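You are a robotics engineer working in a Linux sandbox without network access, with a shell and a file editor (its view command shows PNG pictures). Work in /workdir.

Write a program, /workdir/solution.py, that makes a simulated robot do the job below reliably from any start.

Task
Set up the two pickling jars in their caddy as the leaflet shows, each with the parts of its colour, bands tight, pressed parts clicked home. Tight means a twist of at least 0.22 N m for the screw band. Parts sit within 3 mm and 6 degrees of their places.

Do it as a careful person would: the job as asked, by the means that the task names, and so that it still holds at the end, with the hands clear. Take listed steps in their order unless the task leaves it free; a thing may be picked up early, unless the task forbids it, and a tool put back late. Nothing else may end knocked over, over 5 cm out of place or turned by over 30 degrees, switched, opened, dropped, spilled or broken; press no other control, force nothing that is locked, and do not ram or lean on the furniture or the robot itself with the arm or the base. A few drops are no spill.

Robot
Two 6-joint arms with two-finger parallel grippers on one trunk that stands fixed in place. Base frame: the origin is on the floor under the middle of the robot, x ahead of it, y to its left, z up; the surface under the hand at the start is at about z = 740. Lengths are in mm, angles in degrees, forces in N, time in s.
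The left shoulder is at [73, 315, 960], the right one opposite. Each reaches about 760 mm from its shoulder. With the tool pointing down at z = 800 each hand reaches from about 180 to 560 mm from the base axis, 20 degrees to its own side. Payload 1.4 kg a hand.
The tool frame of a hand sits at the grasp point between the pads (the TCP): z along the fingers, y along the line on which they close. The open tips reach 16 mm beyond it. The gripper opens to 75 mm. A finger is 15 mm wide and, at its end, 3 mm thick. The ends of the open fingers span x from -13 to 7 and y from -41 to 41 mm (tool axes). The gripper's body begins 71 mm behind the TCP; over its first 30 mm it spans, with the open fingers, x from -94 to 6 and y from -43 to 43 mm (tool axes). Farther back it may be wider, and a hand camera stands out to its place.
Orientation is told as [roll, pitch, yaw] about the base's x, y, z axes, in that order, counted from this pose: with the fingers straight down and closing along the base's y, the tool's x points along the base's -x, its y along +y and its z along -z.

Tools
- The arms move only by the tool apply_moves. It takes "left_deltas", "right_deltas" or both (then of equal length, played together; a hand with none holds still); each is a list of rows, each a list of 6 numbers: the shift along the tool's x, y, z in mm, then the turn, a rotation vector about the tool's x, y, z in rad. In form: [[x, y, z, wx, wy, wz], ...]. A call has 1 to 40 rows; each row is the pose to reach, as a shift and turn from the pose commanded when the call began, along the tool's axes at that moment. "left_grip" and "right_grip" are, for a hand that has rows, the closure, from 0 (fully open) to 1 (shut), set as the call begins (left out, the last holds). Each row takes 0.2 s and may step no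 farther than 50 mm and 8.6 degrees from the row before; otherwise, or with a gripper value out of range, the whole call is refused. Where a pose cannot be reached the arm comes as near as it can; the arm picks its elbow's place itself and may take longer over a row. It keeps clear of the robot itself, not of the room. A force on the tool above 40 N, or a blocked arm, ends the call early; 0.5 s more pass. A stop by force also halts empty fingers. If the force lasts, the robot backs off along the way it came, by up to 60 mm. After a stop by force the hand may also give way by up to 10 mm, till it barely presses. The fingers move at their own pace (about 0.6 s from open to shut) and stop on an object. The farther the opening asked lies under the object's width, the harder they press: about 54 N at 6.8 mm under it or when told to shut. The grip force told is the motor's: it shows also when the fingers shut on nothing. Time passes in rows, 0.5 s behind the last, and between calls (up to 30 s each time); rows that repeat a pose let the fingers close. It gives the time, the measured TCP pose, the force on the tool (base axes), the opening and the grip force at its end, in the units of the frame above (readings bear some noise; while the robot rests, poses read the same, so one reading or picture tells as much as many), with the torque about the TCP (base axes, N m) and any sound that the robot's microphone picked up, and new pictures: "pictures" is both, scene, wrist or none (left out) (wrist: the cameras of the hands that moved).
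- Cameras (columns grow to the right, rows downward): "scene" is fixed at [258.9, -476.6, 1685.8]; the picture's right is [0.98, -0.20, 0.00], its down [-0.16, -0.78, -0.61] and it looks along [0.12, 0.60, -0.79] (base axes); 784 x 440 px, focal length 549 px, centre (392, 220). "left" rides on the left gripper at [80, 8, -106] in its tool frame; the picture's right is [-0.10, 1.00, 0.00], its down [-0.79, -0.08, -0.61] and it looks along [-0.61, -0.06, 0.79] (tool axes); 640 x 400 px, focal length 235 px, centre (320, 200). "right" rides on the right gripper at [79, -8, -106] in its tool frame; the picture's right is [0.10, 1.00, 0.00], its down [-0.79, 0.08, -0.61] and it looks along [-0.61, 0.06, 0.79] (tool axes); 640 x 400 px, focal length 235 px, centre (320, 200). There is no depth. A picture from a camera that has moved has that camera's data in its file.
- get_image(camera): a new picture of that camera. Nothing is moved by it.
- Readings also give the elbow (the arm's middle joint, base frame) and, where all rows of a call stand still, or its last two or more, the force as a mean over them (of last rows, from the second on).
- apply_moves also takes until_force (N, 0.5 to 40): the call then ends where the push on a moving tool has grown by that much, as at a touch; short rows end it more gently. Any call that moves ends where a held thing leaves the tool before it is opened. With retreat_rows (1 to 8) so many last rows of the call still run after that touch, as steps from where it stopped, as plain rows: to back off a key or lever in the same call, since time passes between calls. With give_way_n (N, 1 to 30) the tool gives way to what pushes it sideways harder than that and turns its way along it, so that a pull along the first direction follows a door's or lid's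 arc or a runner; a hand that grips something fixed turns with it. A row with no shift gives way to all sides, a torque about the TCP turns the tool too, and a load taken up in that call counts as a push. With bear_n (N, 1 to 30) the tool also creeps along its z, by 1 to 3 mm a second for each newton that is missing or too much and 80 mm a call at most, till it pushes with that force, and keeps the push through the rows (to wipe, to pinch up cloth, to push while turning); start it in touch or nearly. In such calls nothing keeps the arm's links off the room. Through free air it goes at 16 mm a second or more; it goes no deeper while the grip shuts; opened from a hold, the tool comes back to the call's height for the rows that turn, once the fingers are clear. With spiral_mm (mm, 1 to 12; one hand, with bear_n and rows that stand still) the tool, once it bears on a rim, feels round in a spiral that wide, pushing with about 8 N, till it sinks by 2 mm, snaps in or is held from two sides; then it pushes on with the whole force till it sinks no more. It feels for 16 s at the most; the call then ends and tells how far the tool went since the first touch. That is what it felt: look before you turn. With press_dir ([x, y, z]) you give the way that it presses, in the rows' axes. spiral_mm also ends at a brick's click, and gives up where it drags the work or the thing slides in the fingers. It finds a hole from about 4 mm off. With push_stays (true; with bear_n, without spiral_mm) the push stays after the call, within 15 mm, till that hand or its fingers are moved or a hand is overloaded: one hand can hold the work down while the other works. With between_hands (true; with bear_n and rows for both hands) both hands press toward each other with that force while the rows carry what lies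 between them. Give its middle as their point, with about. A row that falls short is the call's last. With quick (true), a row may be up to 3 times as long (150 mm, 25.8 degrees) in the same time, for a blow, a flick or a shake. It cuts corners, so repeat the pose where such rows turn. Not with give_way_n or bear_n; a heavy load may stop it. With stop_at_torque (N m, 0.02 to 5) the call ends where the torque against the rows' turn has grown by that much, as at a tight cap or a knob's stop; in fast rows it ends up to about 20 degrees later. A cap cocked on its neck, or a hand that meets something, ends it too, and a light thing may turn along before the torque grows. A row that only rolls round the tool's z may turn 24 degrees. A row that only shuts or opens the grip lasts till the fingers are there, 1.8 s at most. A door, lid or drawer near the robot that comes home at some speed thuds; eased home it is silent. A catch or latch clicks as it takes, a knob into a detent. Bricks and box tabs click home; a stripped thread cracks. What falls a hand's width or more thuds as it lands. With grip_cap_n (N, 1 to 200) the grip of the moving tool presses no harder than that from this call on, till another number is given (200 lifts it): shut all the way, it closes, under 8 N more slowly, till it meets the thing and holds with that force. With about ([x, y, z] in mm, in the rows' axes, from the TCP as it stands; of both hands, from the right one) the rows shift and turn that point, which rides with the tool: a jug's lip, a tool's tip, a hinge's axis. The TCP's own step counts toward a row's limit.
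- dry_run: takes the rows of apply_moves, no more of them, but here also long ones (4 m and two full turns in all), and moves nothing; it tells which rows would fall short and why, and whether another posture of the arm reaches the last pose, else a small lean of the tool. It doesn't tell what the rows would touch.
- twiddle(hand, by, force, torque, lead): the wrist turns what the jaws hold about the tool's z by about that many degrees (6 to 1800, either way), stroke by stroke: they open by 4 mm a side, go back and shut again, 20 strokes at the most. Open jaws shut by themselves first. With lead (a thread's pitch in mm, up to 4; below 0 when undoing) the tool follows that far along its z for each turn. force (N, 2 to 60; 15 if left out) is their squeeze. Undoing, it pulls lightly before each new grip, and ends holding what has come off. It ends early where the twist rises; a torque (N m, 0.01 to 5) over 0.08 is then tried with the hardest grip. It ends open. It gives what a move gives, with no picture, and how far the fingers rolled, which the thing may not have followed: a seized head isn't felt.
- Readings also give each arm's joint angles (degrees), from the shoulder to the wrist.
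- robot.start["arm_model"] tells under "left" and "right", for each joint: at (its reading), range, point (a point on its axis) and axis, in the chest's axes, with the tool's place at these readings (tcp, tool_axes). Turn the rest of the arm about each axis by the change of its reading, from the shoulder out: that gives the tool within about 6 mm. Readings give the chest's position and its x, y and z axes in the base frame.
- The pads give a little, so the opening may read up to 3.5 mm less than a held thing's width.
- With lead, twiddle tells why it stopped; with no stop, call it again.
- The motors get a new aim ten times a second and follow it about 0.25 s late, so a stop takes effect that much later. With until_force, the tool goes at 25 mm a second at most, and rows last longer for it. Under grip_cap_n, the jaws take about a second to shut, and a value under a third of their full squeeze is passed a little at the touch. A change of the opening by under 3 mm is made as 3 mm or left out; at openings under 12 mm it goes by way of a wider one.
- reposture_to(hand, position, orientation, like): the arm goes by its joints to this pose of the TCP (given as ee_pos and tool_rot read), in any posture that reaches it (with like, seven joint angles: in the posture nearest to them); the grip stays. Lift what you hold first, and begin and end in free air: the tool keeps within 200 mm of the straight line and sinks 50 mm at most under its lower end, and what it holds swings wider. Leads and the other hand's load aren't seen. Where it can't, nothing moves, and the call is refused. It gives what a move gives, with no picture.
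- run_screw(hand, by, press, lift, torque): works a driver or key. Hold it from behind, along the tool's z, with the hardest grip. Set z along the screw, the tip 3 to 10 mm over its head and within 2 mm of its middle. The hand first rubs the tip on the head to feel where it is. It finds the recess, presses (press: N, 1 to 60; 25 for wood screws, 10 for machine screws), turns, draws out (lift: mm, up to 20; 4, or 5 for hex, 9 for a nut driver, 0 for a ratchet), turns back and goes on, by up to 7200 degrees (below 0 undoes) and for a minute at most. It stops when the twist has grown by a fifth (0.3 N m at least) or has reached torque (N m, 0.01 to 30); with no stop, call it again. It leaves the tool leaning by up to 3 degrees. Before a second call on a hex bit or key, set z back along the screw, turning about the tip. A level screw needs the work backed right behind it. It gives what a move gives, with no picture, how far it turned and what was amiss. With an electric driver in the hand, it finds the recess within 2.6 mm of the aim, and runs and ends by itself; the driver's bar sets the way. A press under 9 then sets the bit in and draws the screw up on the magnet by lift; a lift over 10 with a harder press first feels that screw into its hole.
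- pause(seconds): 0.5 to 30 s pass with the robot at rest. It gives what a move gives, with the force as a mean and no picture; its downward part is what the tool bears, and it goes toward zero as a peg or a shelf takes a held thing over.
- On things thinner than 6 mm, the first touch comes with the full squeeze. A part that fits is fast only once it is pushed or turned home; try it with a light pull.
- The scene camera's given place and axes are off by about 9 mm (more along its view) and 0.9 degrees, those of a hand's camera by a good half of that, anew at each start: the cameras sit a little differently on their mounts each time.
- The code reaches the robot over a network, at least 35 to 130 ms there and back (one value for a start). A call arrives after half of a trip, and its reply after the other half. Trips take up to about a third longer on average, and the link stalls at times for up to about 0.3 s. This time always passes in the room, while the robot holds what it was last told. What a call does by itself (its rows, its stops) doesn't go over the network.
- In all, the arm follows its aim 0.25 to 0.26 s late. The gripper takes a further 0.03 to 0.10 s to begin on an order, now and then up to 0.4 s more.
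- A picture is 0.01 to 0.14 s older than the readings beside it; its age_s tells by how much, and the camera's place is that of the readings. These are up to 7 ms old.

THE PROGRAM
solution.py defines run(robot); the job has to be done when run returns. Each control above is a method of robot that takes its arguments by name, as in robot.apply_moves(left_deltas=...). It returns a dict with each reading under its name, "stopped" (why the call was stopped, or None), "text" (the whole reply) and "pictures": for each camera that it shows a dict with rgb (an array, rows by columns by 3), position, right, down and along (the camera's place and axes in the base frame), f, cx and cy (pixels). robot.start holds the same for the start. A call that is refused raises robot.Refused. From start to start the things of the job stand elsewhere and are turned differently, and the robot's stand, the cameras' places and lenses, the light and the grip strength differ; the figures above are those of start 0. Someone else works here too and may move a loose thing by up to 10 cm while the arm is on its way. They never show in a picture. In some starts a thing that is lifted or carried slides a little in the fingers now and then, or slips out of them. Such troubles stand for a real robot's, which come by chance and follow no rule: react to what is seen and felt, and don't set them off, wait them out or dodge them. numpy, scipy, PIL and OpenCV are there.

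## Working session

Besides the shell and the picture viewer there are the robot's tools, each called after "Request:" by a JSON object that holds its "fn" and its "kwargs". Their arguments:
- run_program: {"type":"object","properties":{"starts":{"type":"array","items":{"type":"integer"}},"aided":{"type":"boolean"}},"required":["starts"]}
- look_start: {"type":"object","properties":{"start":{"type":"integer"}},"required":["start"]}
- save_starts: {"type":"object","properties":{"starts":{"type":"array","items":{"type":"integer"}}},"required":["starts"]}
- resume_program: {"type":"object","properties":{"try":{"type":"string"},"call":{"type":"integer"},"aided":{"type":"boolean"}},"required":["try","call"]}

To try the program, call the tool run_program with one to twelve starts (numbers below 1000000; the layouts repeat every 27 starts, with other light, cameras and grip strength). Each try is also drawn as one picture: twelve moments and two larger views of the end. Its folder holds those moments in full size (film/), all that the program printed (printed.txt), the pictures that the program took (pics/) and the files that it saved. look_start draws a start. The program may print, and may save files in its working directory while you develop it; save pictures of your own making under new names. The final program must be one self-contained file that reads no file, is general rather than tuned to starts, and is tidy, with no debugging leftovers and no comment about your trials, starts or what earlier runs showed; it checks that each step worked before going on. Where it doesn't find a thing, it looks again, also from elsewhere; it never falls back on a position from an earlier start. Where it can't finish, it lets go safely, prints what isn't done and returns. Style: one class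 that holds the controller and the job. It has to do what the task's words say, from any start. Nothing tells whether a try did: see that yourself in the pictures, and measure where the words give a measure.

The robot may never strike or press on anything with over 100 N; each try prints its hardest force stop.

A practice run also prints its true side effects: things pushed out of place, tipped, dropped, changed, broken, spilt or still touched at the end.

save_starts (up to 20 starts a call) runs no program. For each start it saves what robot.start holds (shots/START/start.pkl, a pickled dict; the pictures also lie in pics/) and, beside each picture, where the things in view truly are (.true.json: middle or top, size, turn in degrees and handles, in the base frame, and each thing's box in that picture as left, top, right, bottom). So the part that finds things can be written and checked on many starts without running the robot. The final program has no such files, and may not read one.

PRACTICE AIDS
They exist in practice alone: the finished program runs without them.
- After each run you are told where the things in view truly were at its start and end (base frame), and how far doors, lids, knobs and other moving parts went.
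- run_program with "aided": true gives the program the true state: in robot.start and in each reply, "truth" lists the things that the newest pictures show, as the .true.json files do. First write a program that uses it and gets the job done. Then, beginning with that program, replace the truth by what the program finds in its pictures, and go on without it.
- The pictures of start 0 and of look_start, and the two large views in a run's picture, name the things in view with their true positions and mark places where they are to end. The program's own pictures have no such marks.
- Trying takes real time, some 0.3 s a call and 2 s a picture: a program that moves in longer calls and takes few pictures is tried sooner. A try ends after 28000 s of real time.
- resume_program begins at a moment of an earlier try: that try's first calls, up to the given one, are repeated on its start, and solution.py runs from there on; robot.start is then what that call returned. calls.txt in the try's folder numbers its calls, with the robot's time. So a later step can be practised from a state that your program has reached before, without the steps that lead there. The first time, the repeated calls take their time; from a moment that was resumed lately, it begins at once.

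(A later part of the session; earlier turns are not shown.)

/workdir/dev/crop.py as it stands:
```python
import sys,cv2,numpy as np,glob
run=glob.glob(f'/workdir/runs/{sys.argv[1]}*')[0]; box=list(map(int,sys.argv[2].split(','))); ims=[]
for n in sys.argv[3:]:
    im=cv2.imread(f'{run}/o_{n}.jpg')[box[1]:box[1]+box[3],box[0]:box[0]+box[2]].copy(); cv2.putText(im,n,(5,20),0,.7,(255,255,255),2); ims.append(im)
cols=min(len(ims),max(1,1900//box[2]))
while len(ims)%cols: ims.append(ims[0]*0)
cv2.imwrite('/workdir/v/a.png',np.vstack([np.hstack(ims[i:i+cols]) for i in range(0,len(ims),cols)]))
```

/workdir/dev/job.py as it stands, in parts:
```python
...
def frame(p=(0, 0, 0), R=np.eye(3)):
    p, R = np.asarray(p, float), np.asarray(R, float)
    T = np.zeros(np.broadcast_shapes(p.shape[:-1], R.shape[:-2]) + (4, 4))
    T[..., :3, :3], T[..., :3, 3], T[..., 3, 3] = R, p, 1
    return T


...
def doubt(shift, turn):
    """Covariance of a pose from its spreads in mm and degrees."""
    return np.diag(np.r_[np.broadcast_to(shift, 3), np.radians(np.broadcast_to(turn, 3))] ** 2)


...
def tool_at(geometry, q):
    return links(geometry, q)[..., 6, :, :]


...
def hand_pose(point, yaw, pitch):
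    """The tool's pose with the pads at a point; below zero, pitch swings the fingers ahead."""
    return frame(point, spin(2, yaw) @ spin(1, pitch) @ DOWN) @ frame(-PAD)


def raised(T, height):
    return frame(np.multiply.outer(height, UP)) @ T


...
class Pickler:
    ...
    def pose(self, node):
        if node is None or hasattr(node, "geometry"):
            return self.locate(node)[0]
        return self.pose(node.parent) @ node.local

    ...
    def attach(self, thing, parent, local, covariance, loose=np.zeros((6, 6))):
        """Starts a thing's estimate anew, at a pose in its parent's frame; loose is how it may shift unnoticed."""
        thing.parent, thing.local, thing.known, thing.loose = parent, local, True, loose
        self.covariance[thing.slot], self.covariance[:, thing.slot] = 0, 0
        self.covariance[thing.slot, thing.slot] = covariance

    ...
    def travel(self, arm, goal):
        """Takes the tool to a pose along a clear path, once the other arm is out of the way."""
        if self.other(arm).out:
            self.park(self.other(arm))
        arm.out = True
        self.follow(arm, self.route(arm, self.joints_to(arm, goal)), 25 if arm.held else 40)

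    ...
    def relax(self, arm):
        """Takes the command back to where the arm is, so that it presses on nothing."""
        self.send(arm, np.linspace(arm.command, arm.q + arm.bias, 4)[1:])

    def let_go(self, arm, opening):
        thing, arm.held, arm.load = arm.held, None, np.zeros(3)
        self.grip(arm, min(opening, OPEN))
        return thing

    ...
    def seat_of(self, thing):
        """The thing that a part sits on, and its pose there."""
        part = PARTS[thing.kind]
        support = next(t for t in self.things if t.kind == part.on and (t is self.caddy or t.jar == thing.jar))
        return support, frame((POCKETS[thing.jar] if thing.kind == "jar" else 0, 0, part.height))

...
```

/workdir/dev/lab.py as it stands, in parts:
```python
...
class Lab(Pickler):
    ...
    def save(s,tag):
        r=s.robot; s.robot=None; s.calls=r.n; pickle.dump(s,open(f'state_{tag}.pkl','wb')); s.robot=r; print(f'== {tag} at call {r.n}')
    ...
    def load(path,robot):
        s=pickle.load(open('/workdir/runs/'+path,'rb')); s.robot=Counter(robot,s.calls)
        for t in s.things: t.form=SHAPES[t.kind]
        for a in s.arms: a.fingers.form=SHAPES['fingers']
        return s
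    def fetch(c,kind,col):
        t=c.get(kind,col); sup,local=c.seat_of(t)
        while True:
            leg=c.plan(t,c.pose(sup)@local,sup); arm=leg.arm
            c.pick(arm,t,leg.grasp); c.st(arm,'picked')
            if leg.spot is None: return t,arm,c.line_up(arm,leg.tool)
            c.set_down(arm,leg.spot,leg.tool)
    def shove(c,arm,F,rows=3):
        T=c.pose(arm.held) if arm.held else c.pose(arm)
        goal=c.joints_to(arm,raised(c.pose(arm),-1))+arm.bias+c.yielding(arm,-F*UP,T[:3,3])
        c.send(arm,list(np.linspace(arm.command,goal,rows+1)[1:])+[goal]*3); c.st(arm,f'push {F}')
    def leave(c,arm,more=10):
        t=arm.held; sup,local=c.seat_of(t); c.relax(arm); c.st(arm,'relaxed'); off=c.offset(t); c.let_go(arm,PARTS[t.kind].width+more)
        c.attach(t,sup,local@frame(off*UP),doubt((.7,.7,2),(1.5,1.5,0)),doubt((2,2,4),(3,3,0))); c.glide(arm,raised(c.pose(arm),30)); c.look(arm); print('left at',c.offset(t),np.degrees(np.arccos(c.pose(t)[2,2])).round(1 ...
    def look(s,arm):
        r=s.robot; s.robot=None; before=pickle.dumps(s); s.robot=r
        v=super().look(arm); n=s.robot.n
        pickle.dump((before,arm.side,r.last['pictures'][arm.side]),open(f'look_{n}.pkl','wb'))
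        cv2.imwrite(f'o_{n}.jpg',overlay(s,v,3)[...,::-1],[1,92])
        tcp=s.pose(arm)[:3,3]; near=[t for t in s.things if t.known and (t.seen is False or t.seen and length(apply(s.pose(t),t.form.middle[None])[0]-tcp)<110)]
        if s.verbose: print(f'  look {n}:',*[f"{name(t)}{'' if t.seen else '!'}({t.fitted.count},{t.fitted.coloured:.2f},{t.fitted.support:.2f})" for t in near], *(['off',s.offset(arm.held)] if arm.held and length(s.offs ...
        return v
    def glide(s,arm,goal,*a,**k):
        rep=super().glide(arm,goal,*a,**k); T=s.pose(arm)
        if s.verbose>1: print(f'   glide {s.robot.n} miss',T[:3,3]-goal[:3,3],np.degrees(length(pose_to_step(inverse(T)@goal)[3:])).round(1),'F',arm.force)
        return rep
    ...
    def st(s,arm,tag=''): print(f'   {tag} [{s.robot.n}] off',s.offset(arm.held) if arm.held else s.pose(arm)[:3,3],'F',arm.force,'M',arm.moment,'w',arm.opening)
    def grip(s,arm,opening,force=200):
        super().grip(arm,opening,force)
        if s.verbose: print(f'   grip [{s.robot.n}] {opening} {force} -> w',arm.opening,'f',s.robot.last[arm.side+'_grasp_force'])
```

View /workdir/v/a.png

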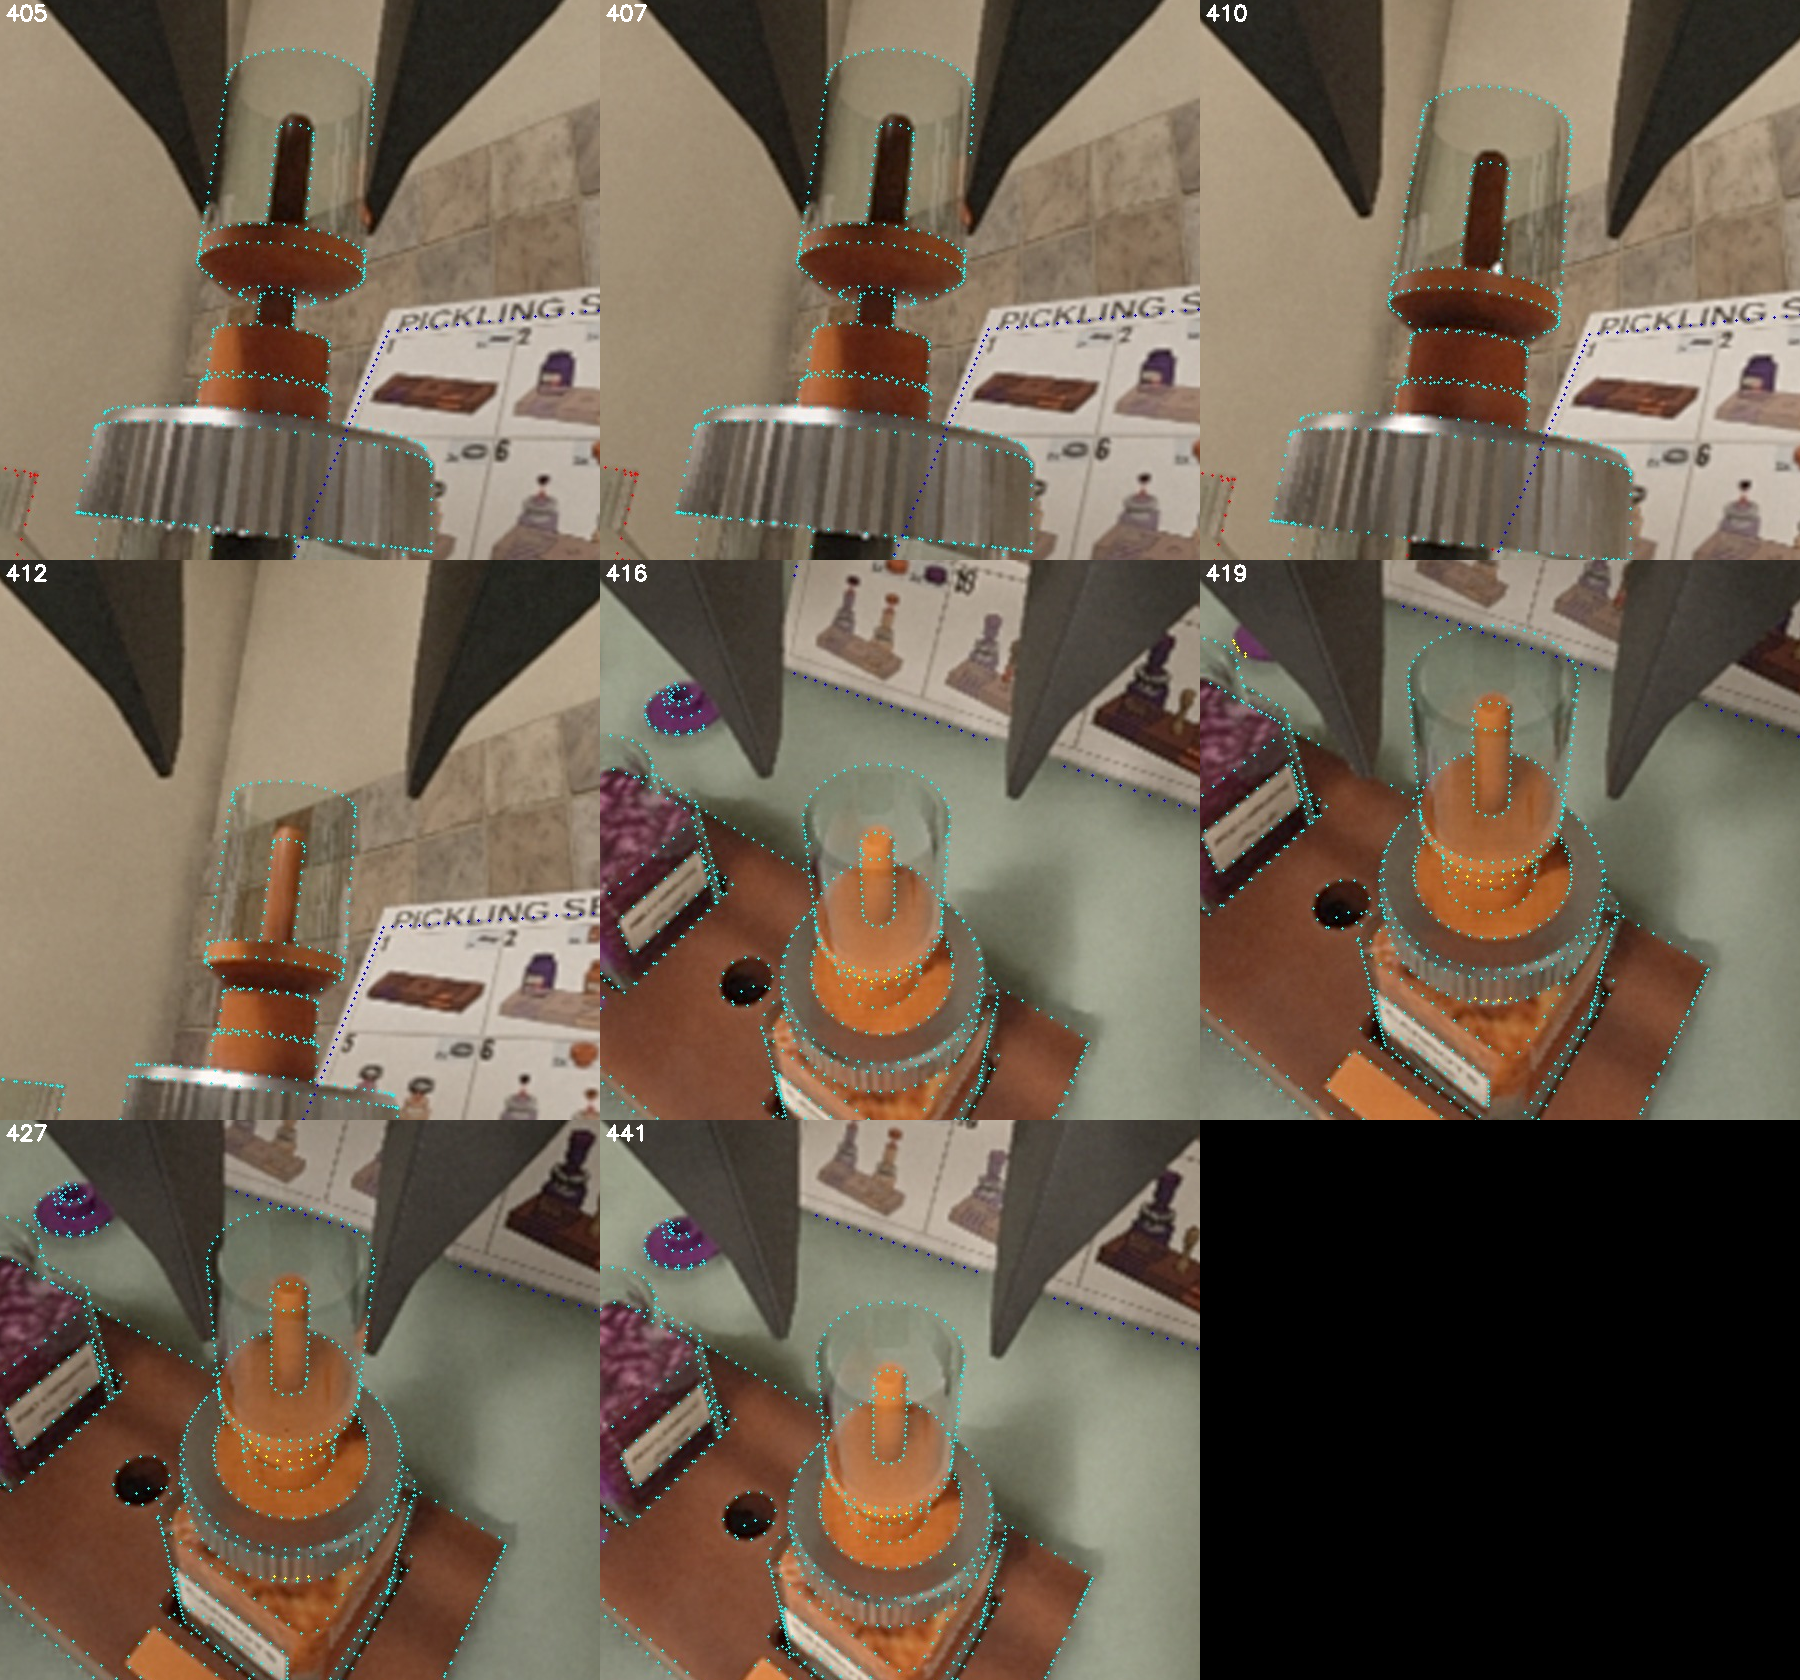

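```bash
cd /workdir
cat > solution.py <<'E'
import sys; sys.path.insert(0,'/workdir/dev')
from lab import *
def run(robot):
    c=Lab.load('017_start4/state_airlock.pkl',robot); c.verbose=1
    t,arm,over=c.fetch('bell','orange'); c.save('blined')
    for h in (14,6,0): c.glide(arm,over(h),5); c.st(arm)
    c.look(arm)
    sup,local=c.seat_of(t); c.let_go(arm,34); c.attach(t,sup,frame((0,0,23)),doubt((1.5,1.5,3),(2,2,0)),doubt((2,2,4),(3,3,0)))
    c.look(arm); c.glide(arm,raised(c.pose(arm),25)); c.look(arm); print('bell',t.local[:3,3],np.degrees(np.arccos(c.pose(t)[2,2])).round(1)); c.save('bell')
    t,arm,over=c.fetch('cap','orange'); c.save('clined')
    for h in (10,6,3): c.glide(arm,over(h),5); c.st(arm)
    for F in (2,4,7,10,14,18,22,26):
        c.shove(arm,F)
        if 'heard' in c.robot.last: break
    c.leave(arm); c.save('cap')
    t,arm,over=c.fetch('tamper',None); c.save('tlined')
    for h in (18,10,3): c.glide(arm,over(h),5); c.st(arm)
    for F in (2,4): c.shove(arm,F)
    c.leave(arm); c.save('tamper')
E
```

```text
(no output)
```

Request:
{"fn": "resume_program", "kwargs": {"try": "017_start4", "call": 441}}

```text
start 4: the program ran to its end; ended at 788 s after 111 calls; force stops 0; side effects: none; picture: runs/018_start4/film.png
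truly, at the start (base frame, mm): jar caddy middle [453.0, 7.0, 757.0], turned -83.0 degrees; cabbage jar middle [355.0, 259.0, 791.0], turned 149.0 degrees; pickle weight middle [321.0, -4.0, 754.0], turned 94.0 degrees; purple jar lid middle [553.0, 196.0, 749.0], turned -24.0 degrees; float bell middle [299.0, 186.0, 755.0], turned -77.0 degrees; carrot jar middle [376.0, -298.0, 791.0], turned -129.0 degrees; pickle weight middle [266.0, -205.0, 754.0], turned 3.0 degrees; orange jar lid middle [326.0, 116.0, 749.0], turned 11.0 degrees; float bell middle [577.0, -394.0, 755.0], turned -55.0 degrees; wooden tamper middle [312.0, -113.0, 803.0], turned -87.0 degrees; screw band middle [406.0, 391.0, 747.0], turned -64.0 degrees; purple grommet middle [351.0, 49.0, 748.0], turned -143.0 degrees; purple airlock middle [491.0, 396.0, 756.0], turned -114.0 degrees; purple dust cap middle [259.0, 262.0, 747.0], turned 136.0 degrees; screw band middle [271.0, -400.0, 747.0], turned -84.0 degrees; orange grommet middle [357.0, -174.0, 748.0], turned -166.0 degrees
truly, at the end (base frame, mm): jar caddy middle [453.0, 7.0, 757.0], turned -83.0 degrees; cabbage jar middle [444.0, 75.0, 801.0], turned 7.0 degrees; pickle weight middle [321.0, -4.0, 754.0], turned 94.0 degrees; purple jar lid middle [553.0, 196.0, 749.0], turned -24.0 degrees; float bell middle [460.0, -62.0, 901.0], turned -116.0 degrees; carrot jar middle [461.0, -61.0, 801.0], turned -85.0 degrees; pickle weight middle [460.0, -62.0, 837.0], turned -20.0 degrees; orange jar lid middle [461.0, -60.0, 856.0], turned -27.0 degrees; float bell middle [577.0, -394.0, 755.0], turned -55.0 degrees; wooden tamper middle [452.0, 7.0, 802.0], turned -51.0 degrees; screw band middle [406.0, 391.0, 747.0], turned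 -64.0 degrees; purple dust cap middle [259.0, 262.0, 747.0], turned 136.0 degrees; screw band middle [461.0, -61.0, 849.0], turned -116.0 degrees; orange grommet middle [461.0, -60.0, 866.0], turned -165.0 degrees; orange airlock middle [461.0, -60.0, 890.0], turned -128.0 degrees; orange dust cap middle [461.0, -60.0, 916.0], turned -170.0 degrees
 w 37.9
   push 10 [508] off [ 0.72 -0.1   0.33] F [ 0.98  0.85 11.47] M [-0.01  0.06 -0.02] w 37.9
   [509] heard: snap
   push 14 [509] off [ 0.84 -1.06 -1.61] F [-0.57  0.12 13.42] M [-0.05  0.1  -0.01] w 37.9
   relaxed [510] off [ 0.77 -0.18  0.98] F [-1.6  0.1  0.9] M [-0.05  0.02 -0.03] w 37.9
   grip [512] 49 200 -> w 48.9 f 0.1
  look 514: o.lid(22,1.00,0.58) o.band(139,0.89,0.80) o.airlock(71,0.66,0.84) o.bell(18,0.72,0.89) o.cap(103,0.99,0.73)
left at [-0.06 -0.31  1.83] 0.3
== cap at call 514
plan .tamper left cost 1.1 [ 293. -107.  851.] yaw -60 lean -30 -> seat [430.  14. 850.] yaw -22 lean -30 (0.1s)
  look 518: .tamper(124,0.99,0.65)
  look 521: o.weight!(65,0.09,0.59) o.lid!(30,0.42,0.32) .tamper(138,1.00,0.63) .holder(125,0.79,0.54)
   grip [527] 0 30 -> w 20.9 f 29.6
  look 529: .tamper(168,0.97,0.67)
   picked [529] off [ 101.04 -156.27   36.26] F [ 0.9  0.  -0.9] M [-0.02  0.02 -0.01] w 20.9
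  look 531: o.weight(49,0.14,0.77) o.lid!(36,1.00,0.33) o.band(165,0.85,0.79) o.grommet(27,0.98,0.50) o.airlock(94,0.60,0.66) o.bell(26,0.77,0.67) o.cap(42,0.77,0.63) .tamper(168,0.93,0.62) off [ 2.62 -1.13 45.25]
  look 537: p.jar(187,0.91,0.55) o.jar(167,0.65,0.69) o.weight(56,0.12,0.76) o.lid(37,0.93,0.38) o.band(174,0.84,0.84) o.grommet(29,0.88,0.48) o.airlock(93,0.70,0.67) o.bell(22,0.79,0.93) o.cap(25,0.75,0.60) .tamper(168,0.87,0.60) off [-0.18  0.89 25.89]
  look 542: p.jar(182,0.91,0.56) o.jar(166,0.65,0.70) o.weight(56,0.14,0.80) o.lid(37,0.95,0.36) o.band(174,0.85,0.81) o.grommet(29,0.89,0.50) o.airlock(86,0.63,0.74) o.bell(22,0.73,0.77) o.cap(26,0.80,0.65) .tamper(168,0.86,0.60) off [-0.26  0.46 27.06]
== tlined at call 542
    [543] off [ 1.72  2.26 22.38] F [-0.1  0.8  3.3] M [ 0.04  0.08 -0.01] w 20.9
    [544] off [ 2.62  2.76 21.43] F [-1.4  0.8  7.7] M [ 0.14  0.15 -0.01] w 20.9
    [545] off [2.59 4.58 3.73] F [ 0.8  0.  -0.2] M [ 0.04 -0.03  0.02] w 20.9
   push 2 [546] off [2.08 4.9  1.17] F [ 1.25 -0.44  0.7 ] M [ 0.01 -0.04  0.01] w 20.9
   push 4 [547] off [ 1.56  4.47 -0.41] F [-0.17  0.21  4.18] M [ 0.03 -0.03  0.03] w 20.9
   relaxed [548] off [1.92 5.34 0.32] F [-0.5  1.3 -0.9] M [0.02 0.02 0.01] w 20.9
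   grip [550] 32 200 -> w 31.8 f 0.0
  look 552: p.jar(179,0.91,0.56) o.jar(170,0.67,0.73) o.weight(59,0.15,0.64) o.lid!(37,0.90,0.32) o.band(159,0.82,0.83) o.grommet(31,0.83,0.45) o.airlock(74,0.79,0.74) o.bell(17,0.92,0.88) o.cap(20,0.81,0.64) .tamper(135,0.91,0.62)
left at [-0.33 -0.61  1.4 ] 1.0
== tamper at call 552
```

```bash
cd /workdir; cut -c1-200 runs/018_start4/printed.txt | head -42; python dev/crop.py 018 720,500,470,470 $(ls runs/018_start4/o_*.jpg | sed 's/.*o_//;s/.jpg//' | sort -n | sed -n '2,17p' | tr '\n' ' ')
```

```text
plan o.bell right cost 0.3 [277. 187. 779.] yaw 75 lean -20 -> seat [441. -58. 938.] yaw 36 lean -20 (0.1s)
  look 444: o.bell(69,0.95,0.80)
  look 447: o.bell(77,0.70,0.73) p.cap(31,1.00,0.87)
   grip [453] 0 15 -> w 20.9 f 15.1
  look 455: o.bell(83,0.54,0.67) p.cap(63,0.97,0.70)
   picked [455] off [-262.47 -137.39 -130.24] F [-0.5  0.1 -0.9] M [ 0.   -0.02 -0.01] w 20.9
  look 457: o.airlock(138,0.69,0.74) o.bell(83,0.90,0.67) off [-0.78 -1.38 33.93]
  look 464: o.lid(22,1.00,0.41) o.airlock(150,0.72,0.77) o.bell(83,0.89,0.69) off [-0.82  0.73 25.84]
  look 469: o.lid(24,1.00,0.66) o.band(140,0.87,0.81) o.airlock(150,0.65,0.79) o.bell(83,0.89,0.68) off [ 0.58  0.01 23.21]
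== blined at call 469
    [470] off [ 0.53 -0.28 13.23] F [0.9 0.2 0.9] M [0.   0.   0.04] w 20.9
    [471] off [0.11 0.35 4.65] F [ 1.4 -0.2  0.5] M [-0.03  0.03 -0.01] w 20.9
    [472] off [-0.08  0.5   2.91] F [ 0.2 -0.5  1. ] M [-0.04 -0.05  0.  ] w 20.9
  look 473: o.lid(30,1.00,0.56) o.band(156,0.86,0.80) o.airlock(121,0.61,0.75) o.bell(83,0.90,0.69) off [0.07 0.53 2.89]
   grip [475] 34 200 -> w 33.7 f 0.0
  look 476: o.weight(13,0.80,1.00) o.lid(30,1.00,0.55) o.band(156,0.86,0.82) o.airlock(128,0.58,0.73) o.bell(77,1.00,0.78)
  look 478: o.lid(25,1.00,0.37) o.airlock(117,0.61,0.79) o.bell(69,0.99,0.82)
bell [ 1.33 -0.43 26.14] 0.6
== bell at call 478
plan o.cap right cost 1.9 [ 338. -439.  760.] yaw -15 lean -15 -> seat [442. -58. 928.] yaw 36 lean -15 (0.1s)
  look 481: o.cap(97,0.97,0.69)
  look 486: o.cap(111,0.95,0.69)
   grip [492] 0 30 -> w 37.9 f 28.8
  look 494: o.cap(115,0.98,0.70)
   picked [494] off [ 368.64 -144.35 -136.17] F [ 0.3 -0.2 -0.8] M [0.   0.01 0.02] w 37.9
  look 497: o.lid(22,1.00,0.51) o.band(146,0.88,0.81) o.airlock(96,0.56,0.85) o.bell(55,0.93,0.77) o.cap(115,0.96,0.69) off [-0.65  1.   26.82]
  look 501: o.lid(27,1.00,0.67) o.band(152,0.88,0.81) o.airlock(87,0.62,0.85) o.bell(30,0.89,0.97) o.cap(115,0.97,0.69) off [-0.16 -0.28 14.74]
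== clined at call 501
    [502] off [-0.29  0.1   7.96] F [1.4 0.8 0.3] M [-0.04  0.01  0.01] w 37.9
    [503] off [ 0.06 -0.28  5.49] F [ 0.3  0.4 -0.4] M [ 0.03 -0.01  0.02] w 37.9
    [504] off [-0.06  0.03  2.66] F [1.9 0.2 0.8] M [-0.01  0.03  0.03] w 37.9
   push 2 [505] off [0.32 0.32 2.03] F [0.35 0.28 3.73] M [ 0.01 -0.01 -0.04] w 37.9
   push 4 [506] off [0.56 0.39 1.66] F [1.8  0.97 6.12] M [ 0.01  0.01 -0.05] w 37.9
   push 7 [507] off [ 0.74 -0.03  0.97] F [0.58 0.63 8.23] M [-0.02  0.03  0.  ] w 37.9
   push 10 [508] off [ 0.72 -0.1   0.33] F [ 0.98  0.85 11.47] M [-0.01  0.06 -0.02] w 37.9
   [509] heard: snap
   push 14 [509] off [ 0.84 -1.06 -1.61] F [-0.57  0.12 13.42] M [-0.05  0.1  -0.01] w 37.9
   relaxed [510] off [ 0.77 -0.18  0.98] F [-1.6  0.1  0.9] M [-0.05  0.02 -0.03] w 37.9
   grip [512] 49 200 -> w 48.9 f 0.1
  look 514: o.lid(22,1.00,0.58) o.band(139,0.89,0.80) o.airlock(71,0.66,0.84) o.bell(18,0.72,0.89) o.cap(103,0.99,0.73)
left at [-0.06 -0.31  1.83] 0.3
== cap at call 514
```

View /workdir/v/a.png

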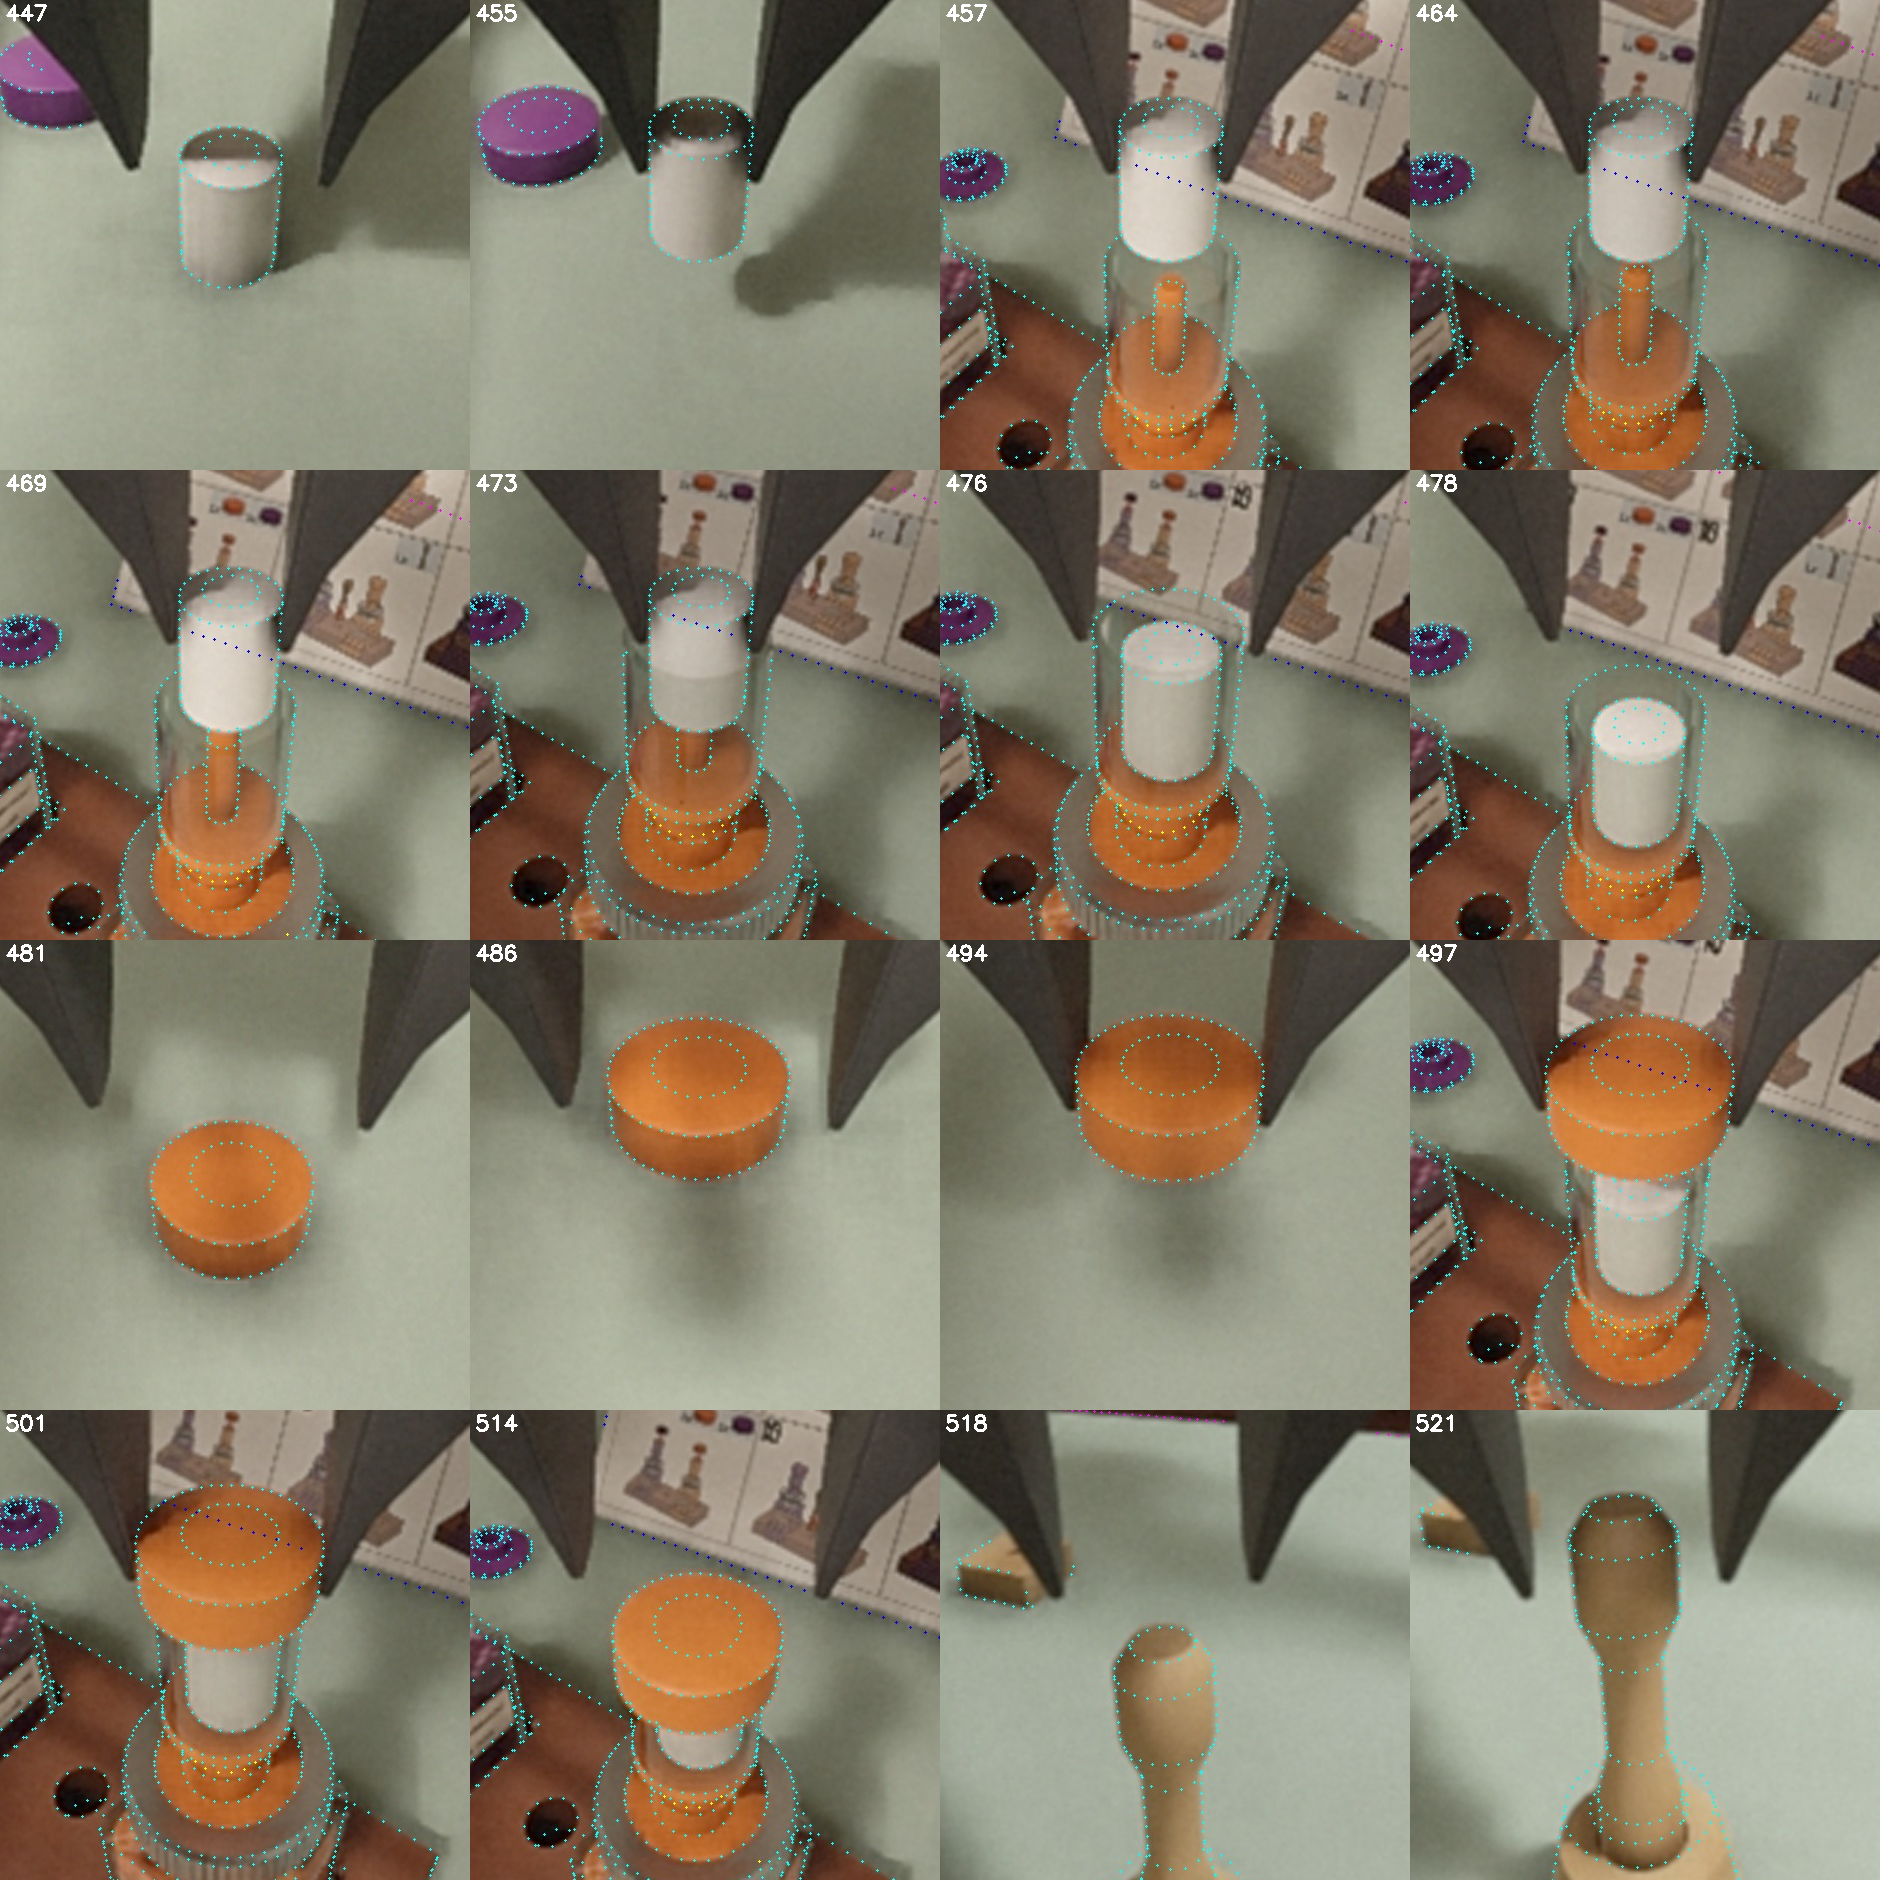

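```bash
cd /workdir
python - <<'E'
import json,glob,numpy as np
for s in range(27):
    for f in glob.glob(f'shots/{s}/pics/*scene*.true.json'):
        t=[t for t in json.load(open(f))['things'] if t['name']=='jar caddy']
        if not t: print(s,'none'); continue
        t=t[0]; a=np.radians(t['yaw']); c=np.array(t['centre'][:2])
        print(s,c,t['yaw'],[round(min(np.linalg.norm(c+k*np.array([np.cos(a),np.sin(a)])-[60,y]) for y in(300,-300))) for k in(-68,0,68)],end=' | ')
E
cat > solution.py <<'E'
import sys; sys.path.insert(0,'/workdir/dev')
from lab import *
def run(robot):
    c=Lab.load('011_start4/state_survey.pkl',robot); c.verbose=0
    arm=c.arms[1]; c.grip(arm,0)
    for x,pitch in ((560,-20),(620,-32),(640,-45)):
        T=hand_pose((x,-300,740+8),0,np.radians(pitch))
        try:
            c.travel(arm,raised(T,40)); c.glide(arm,T); c.shove(arm,2); c.shove(arm,4)
            for F in (10,14,18,21,24,27,30,33):
                c.shove(arm,F); print('      lead',np.degrees(arm.command-arm.q).round(1),(tool_at(arm.geometry,arm.command)-tool_at(arm.geometry,arm.q))[:3,3])
        except Mishap as e: print(e); print(c.robot.last['text'][-900:])
        c.relax(arm); c.glide(arm,raised(T,40))
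E
```

```text
0 [471. 171.] -91.0 [417, 431, 455] | 1 [489. -55.] -91.0 [517, 494, 463] | 2 [463. 207.] -99.0 [414, 414, 424] | 3 [ 555. -200.] -90.0 [523, 505, 496] | 4 [453.   7.] -83.0 [446, 490, 467] | 5 [444. -77.] -95.0 [486, 444, 409] | 6 [ 552. -206.] 118.0 [525, 501, 485] | 7 [ 435. -173.] 92.0 [382, 396, 421] | 8 [497. 253.] -89.0 [436, 440, 453] | 9 [ 448. -148.] -95.0 [451, 417, 391] | 10 [367. 165.] 84.0 [362, 335, 321] | 11 [499. -99.] -89.0 [514, 483, 460] | 12 [ 425. -129.] -91.0 [437, 403, 378] | 13 [513. -92.] -99.0 [539, 498, 464] | 14 [502. 201.] -88.0 [441, 453, 475] | 15 [ 552. -143.] -104.0 [555, 516, 484] | 16 [ 463. -242.] -83.0 [414, 407, 411] | 17 [453. -54.] -90.0 [486, 464, 431] | 18 [ 472. -146.] -94.0 [472, 440, 416] | 19 [381. -28.] -176.0 [477, 421, 368] | 20 [463. -40.] 89.0 [445, 480, 487] | 21 [444. -70.] 96.0 [423, 448, 480] | 22 [ 505. -100.] -90.0 [519, 488, 464] | 23 [ 545. -111.] -85.0 [544, 521, 506] | 24 [ 519. -241.] -98.0 [485, 463, 450] | 25 [588. -54.] -95.0 [606, 582, 552] | 26 [ 556. -194.] -91.0 [527, 507, 496] | 
```

Request:
{"fn": "resume_program", "kwargs": {"try": "011_start4", "call": 28}}

```text
start 4: the program ran to its end; ended at 130 s after 34 calls; force stops 0; side effects: none; picture: runs/019_start4/film.png
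truly, at the start (base frame, mm): jar caddy middle [453.0, 7.0, 757.0], turned -83.0 degrees; cabbage jar middle [355.0, 259.0, 791.0], turned 149.0 degrees; pickle weight middle [321.0, -4.0, 754.0], turned 94.0 degrees; purple jar lid middle [553.0, 196.0, 749.0], turned -24.0 degrees; float bell middle [299.0, 186.0, 755.0], turned -77.0 degrees; carrot jar middle [376.0, -298.0, 791.0], turned -129.0 degrees; pickle weight middle [266.0, -205.0, 754.0], turned 3.0 degrees; orange jar lid middle [326.0, 116.0, 749.0], turned 11.0 degrees; float bell middle [577.0, -394.0, 755.0], turned -55.0 degrees; wooden tamper middle [312.0, -113.0, 803.0], turned -87.0 degrees; screw band middle [406.0, 391.0, 747.0], turned -64.0 degrees; purple grommet middle [351.0, 49.0, 748.0], turned -143.0 degrees; purple airlock middle [491.0, 396.0, 756.0], turned -114.0 degrees; purple dust cap middle [259.0, 262.0, 747.0], turned 136.0 degrees; screw band middle [271.0, -400.0, 747.0], turned -84.0 degrees; orange grommet middle [357.0, -174.0, 748.0], turned -166.0 degrees
truly, at the end (base frame, mm): jar caddy middle [453.0, 7.0, 757.0], turned -83.0 degrees; cabbage jar middle [355.0, 259.0, 791.0], turned 149.0 degrees; pickle weight middle [321.0, -4.0, 754.0], turned 94.0 degrees; purple jar lid middle [553.0, 196.0, 749.0], turned -24.0 degrees; carrot jar middle [376.0, -298.0, 791.0], turned -129.0 degrees; pickle weight middle [266.0, -205.0, 754.0], turned 3.0 degrees; orange jar lid middle [326.0, 116.0, 749.0], turned 11.0 degrees; float bell middle [577.0, -394.0, 755.0], turned -55.0 degrees; wooden tamper middle [312.0, -113.0, 803.0], turned -87.0 degrees; screw band middle [406.0, 391.0, 747.0], turned -64.0 degrees; purple grommet middle [351.0, 49.0, 748.0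], turned -143.0 degrees; purple airlock middle [491.0, 396.0, 756.0], turned -114.0 degrees; screw band middle [271.0, -400.0, 747.0], turned -84.0 degrees; orange grommet middle [357.0, -174.0, 748.0], turned -166.0 degrees; orange airlock middle [477.0, -215.0, 756.0], turned 85.0 degrees; orange dust cap middle [353.0, -441.0, 747.0], turned 138.0 degrees
left_joint angles: [-27.6, -3.8, 0.0, 106.5, 76.1, 87.1, 3.6]
left_elbow: [62.2, 301.1, 1222.8]
right_ee_pos: [622.3, -299.4, 759.5]
right_tool_rot: [-2.8, -32.4, -0.3]
right_ft_force: [-2.0, -0.3, 5.4]
right_mean force: [-1.93, 0.03, 24.35]
right_moment: [0.01, 0.02, 0.01]
right_gripper_width: 0.0
right_grasp_force: 45.9
right_joint angles: [1.0, 58.5, 0.0, 71.6, 17.6, 93.6, 1.2]
right_elbow: [305.0, -296.0, 1098.1]
right joints allow a turn about the tool's z of: [120.0, -120.0]
chest position: [-0.0, 0.1, 960.0]
chest axes: [[1.0, -0.0001, 0.0002], [0.0001, 1.0, 0.0], [-0.0002, 0.0, 1.0]]
stops so far: 2
stopped in row 6 (right hand): the arm was blocked (hand on something outside); the commanded pose is now the measured one
   [53] stops so far: 2
   [54] stops so far: 2
   [55] stops so far: 2
   [56] stops so far: 2
   [57] stops so far: 2
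   push 2 [57] off [ 630.43 -299.44  757.99] F [-0.45 -0.14  4.37] M [ 0.02  0.03 -0.01] w 0.0
   [58] stops so far: 2
   push 4 [58] off [ 629.87 -299.12  757.03] F [-0.63 -0.19  5.17] M [ 0.04 -0.06  0.02] w 0.0
   [59] stops so far: 2
   push 10 [59] off [ 628.58 -299.48  754.87] F [-1.06 -0.06 12.31] M [ 0.02 -0.03  0.  ] w 0.0
      lead [ 0.1  3.7  2.   7.7 -0.1 -0. ] [-56.93   0.1  -61.93]
   [60] stops so far: 3 | stopped in row 6 (right hand): the arm was blocked (hand on something outside); the commanded pose is now the measured one
the arm was stopped: stopped in row 6 (right hand): the arm was blocked (hand on something outside); the commanded pose is now the measured one
ft_tool_rot: [-3.0, -1.0, 31.3]
left_ft_force: [-0.3, 0.0, -0.3]
left_mean force: [-0.17, 0.08, 0.14]
left_moment: [0.0, 0.02, 0.0]
left_gripper_width: 75.0
left_grasp_force: 0.1
left_joint angles: [-27.7, -3.8, 0.0, 106.5, 76.1, 87.1, 3.6]
left_elbow: [62.2, 301.1, 1222.8]
right_ee_pos: [649.4, -300.3, 763.1]
right_tool_rot: [-3.0, -48.5, 0.0]
right_ft_force: [0.3, 0.0, -0.1]
right_mean force: [-1.35, 0.16, 15.76]
right_moment: [0.0, -0.08, -0.01]
right_gripper_width: 0.0
right_grasp_force: 45.9
right_joint angles: [1.0, 55.8, 0.0, 85.4, -9.7, 93.7, 0.6]
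right_elbow: [297.9, -295.9, 1108.1]
right joints allow a turn about the tool's z of: [120.0, -120.0]
chest position: [0.2, 0.1, 960.0]
chest axes: [[1.0, 0.0, 0.0], [0.0, 1.0, 0.0], [0.0, 0.0, 1.0]]
stops so far: 3
stopped in row 6 (right hand): the arm was blocked (hand on something outside); the commanded pose is now the measured one
   [61] stops so far: 3
   [62] stops so far: 3
```

```bash
cd /workdir; grep -E "push|lead|stopped in" runs/019_start4/printed.txt | cut -c1-190
```

```text
   push 2 [34] off [ 557.28 -300.06  759.8 ] F [1.11 0.06 3.85] M [0.02 0.02 0.  ] w 0.0
   push 4 [35] off [ 556.96 -300.19  759.34] F [-1.11  0.22  5.09] M [-0.01  0.01 -0.01] w 0.0
   push 10 [36] off [ 556.37 -300.27  757.9 ] F [ 0.01  0.31 11.23] M [0.04 0.02 0.01] w 0.0
      lead [0.1 3.5 2.1 2.  0.  0.1] [-35.61   0.54 -39.75]
   push 14 [37] off [ 555.77 -300.01  756.67] F [-0.68  0.56 14.93] M [0.05 0.05 0.01] w 0.0
      lead [-0.   5.1  2.7  3.1  0.2  0.2] [-50.73  -0.72 -53.72]
   push 18 [38] off [ 555.2  -299.84  755.81] F [ 0.23 -0.33 18.61] M [0.01 0.05 0.02] w 0.0
      lead [0.  6.4 3.6 3.8 0.2 0.2] [-66.45  -0.8  -66.94]
   push 21 [39] off [ 554.18 -299.88  754.88] F [-0.97  0.19 20.93] M [ 0.04  0.03 -0.02] w 0.0
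      lead [0.1 7.5 4.  4.5 0.2 0.2] [-77.77  -0.59 -75.83]
   push 24 [40] off [ 551.76 -299.78  752.52] F [-0.33 -0.06 24.59] M [0.06 0.01 0.03] w 0.0
      lead [0.  8.5 4.3 5.2 0.2 0.1] [-88.15  -1.15 -82.65]
   push 27 [41] off [ 551.23 -299.63  750.93] F [-0.2  -0.31 27.41] M [ 0.07  0.04 -0.02] w 0.0
      lead [-0.   9.3  5.4  5.4  0.2  0.2] [-101.16   -1.46  -90.47]
   [42] stops so far: 1 | stopped in row 6 (right hand): the arm was blocked (hand on something outside); the commanded pose is now the measured one
the arm was stopped: stopped in row 6 (right hand): the arm was blocked (hand on something outside); the commanded pose is now the measured one
stopped in row 6 (right hand): the arm was blocked (hand on something outside); the commanded pose is now the measured one
   push 2 [47] off [ 607.06 -298.96  759.01] F [-0.7  -0.24  6.82] M [-0.01  0.06 -0.01] w 0.0
   push 4 [48] off [ 606.4  -298.71  758.32] F [-0.96 -0.12  6.58] M [0.01 0.01 0.  ] w 0.0
   push 10 [49] off [ 605.71 -298.58  756.39] F [-0.75  0.03 13.35] M [0.04 0.02 0.02] w 0.0
      lead [-0.   3.5  2.3  3.9 -0.   0. ] [-44.3   -1.11 -48.24]
   push 14 [50] off [ 604.64 -298.63  755.24] F [-0.81  0.09 17.9 ] M [ 0.    0.04 -0.03] w 0.0
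      lead [-0.   5.4  2.6  6.1  0.   0. ] [-64.54  -1.13 -66.85]
   push 18 [51] off [ 601.89 -298.59  752.18] F [-1.62 -0.03 21.47] M [-0.01 -0.01 -0.03] w 0.0
      lead [-0.   6.6  3.8  7.4  0.   0. ] [-84.35  -1.7  -81.03]
   [52] stops so far: 2 | stopped in row 6 (right hand): the arm was blocked (hand on something outside); the commanded pose is now the measured one
the arm was stopped: stopped in row 6 (right hand): the arm was blocked (hand on something outside); the commanded pose is now the measured one
stopped in row 6 (right hand): the arm was blocked (hand on something outside); the commanded pose is now the measured one
   push 2 [57] off [ 630.43 -299.44  757.99] F [-0.45 -0.14  4.37] M [ 0.02  0.03 -0.01] w 0.0
   push 4 [58] off [ 629.87 -299.12  757.03] F [-0.63 -0.19  5.17] M [ 0.04 -0.06  0.02] w 0.0
   push 10 [59] off [ 628.58 -299.48  754.87] F [-1.06 -0.06 12.31] M [ 0.02 -0.03  0.  ] w 0.0
      lead [ 0.1  3.7  2.   7.7 -0.1 -0. ] [-56.93   0.1  -61.93]
   [60] stops so far: 3 | stopped in row 6 (right hand): the arm was blocked (hand on something outside); the commanded pose is now the measured one
the arm was stopped: stopped in row 6 (right hand): the arm was blocked (hand on something outside); the commanded pose is now the measured one
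stopped in row 6 (right hand): the arm was blocked (hand on something outside); the commanded pose is now the measured one
```

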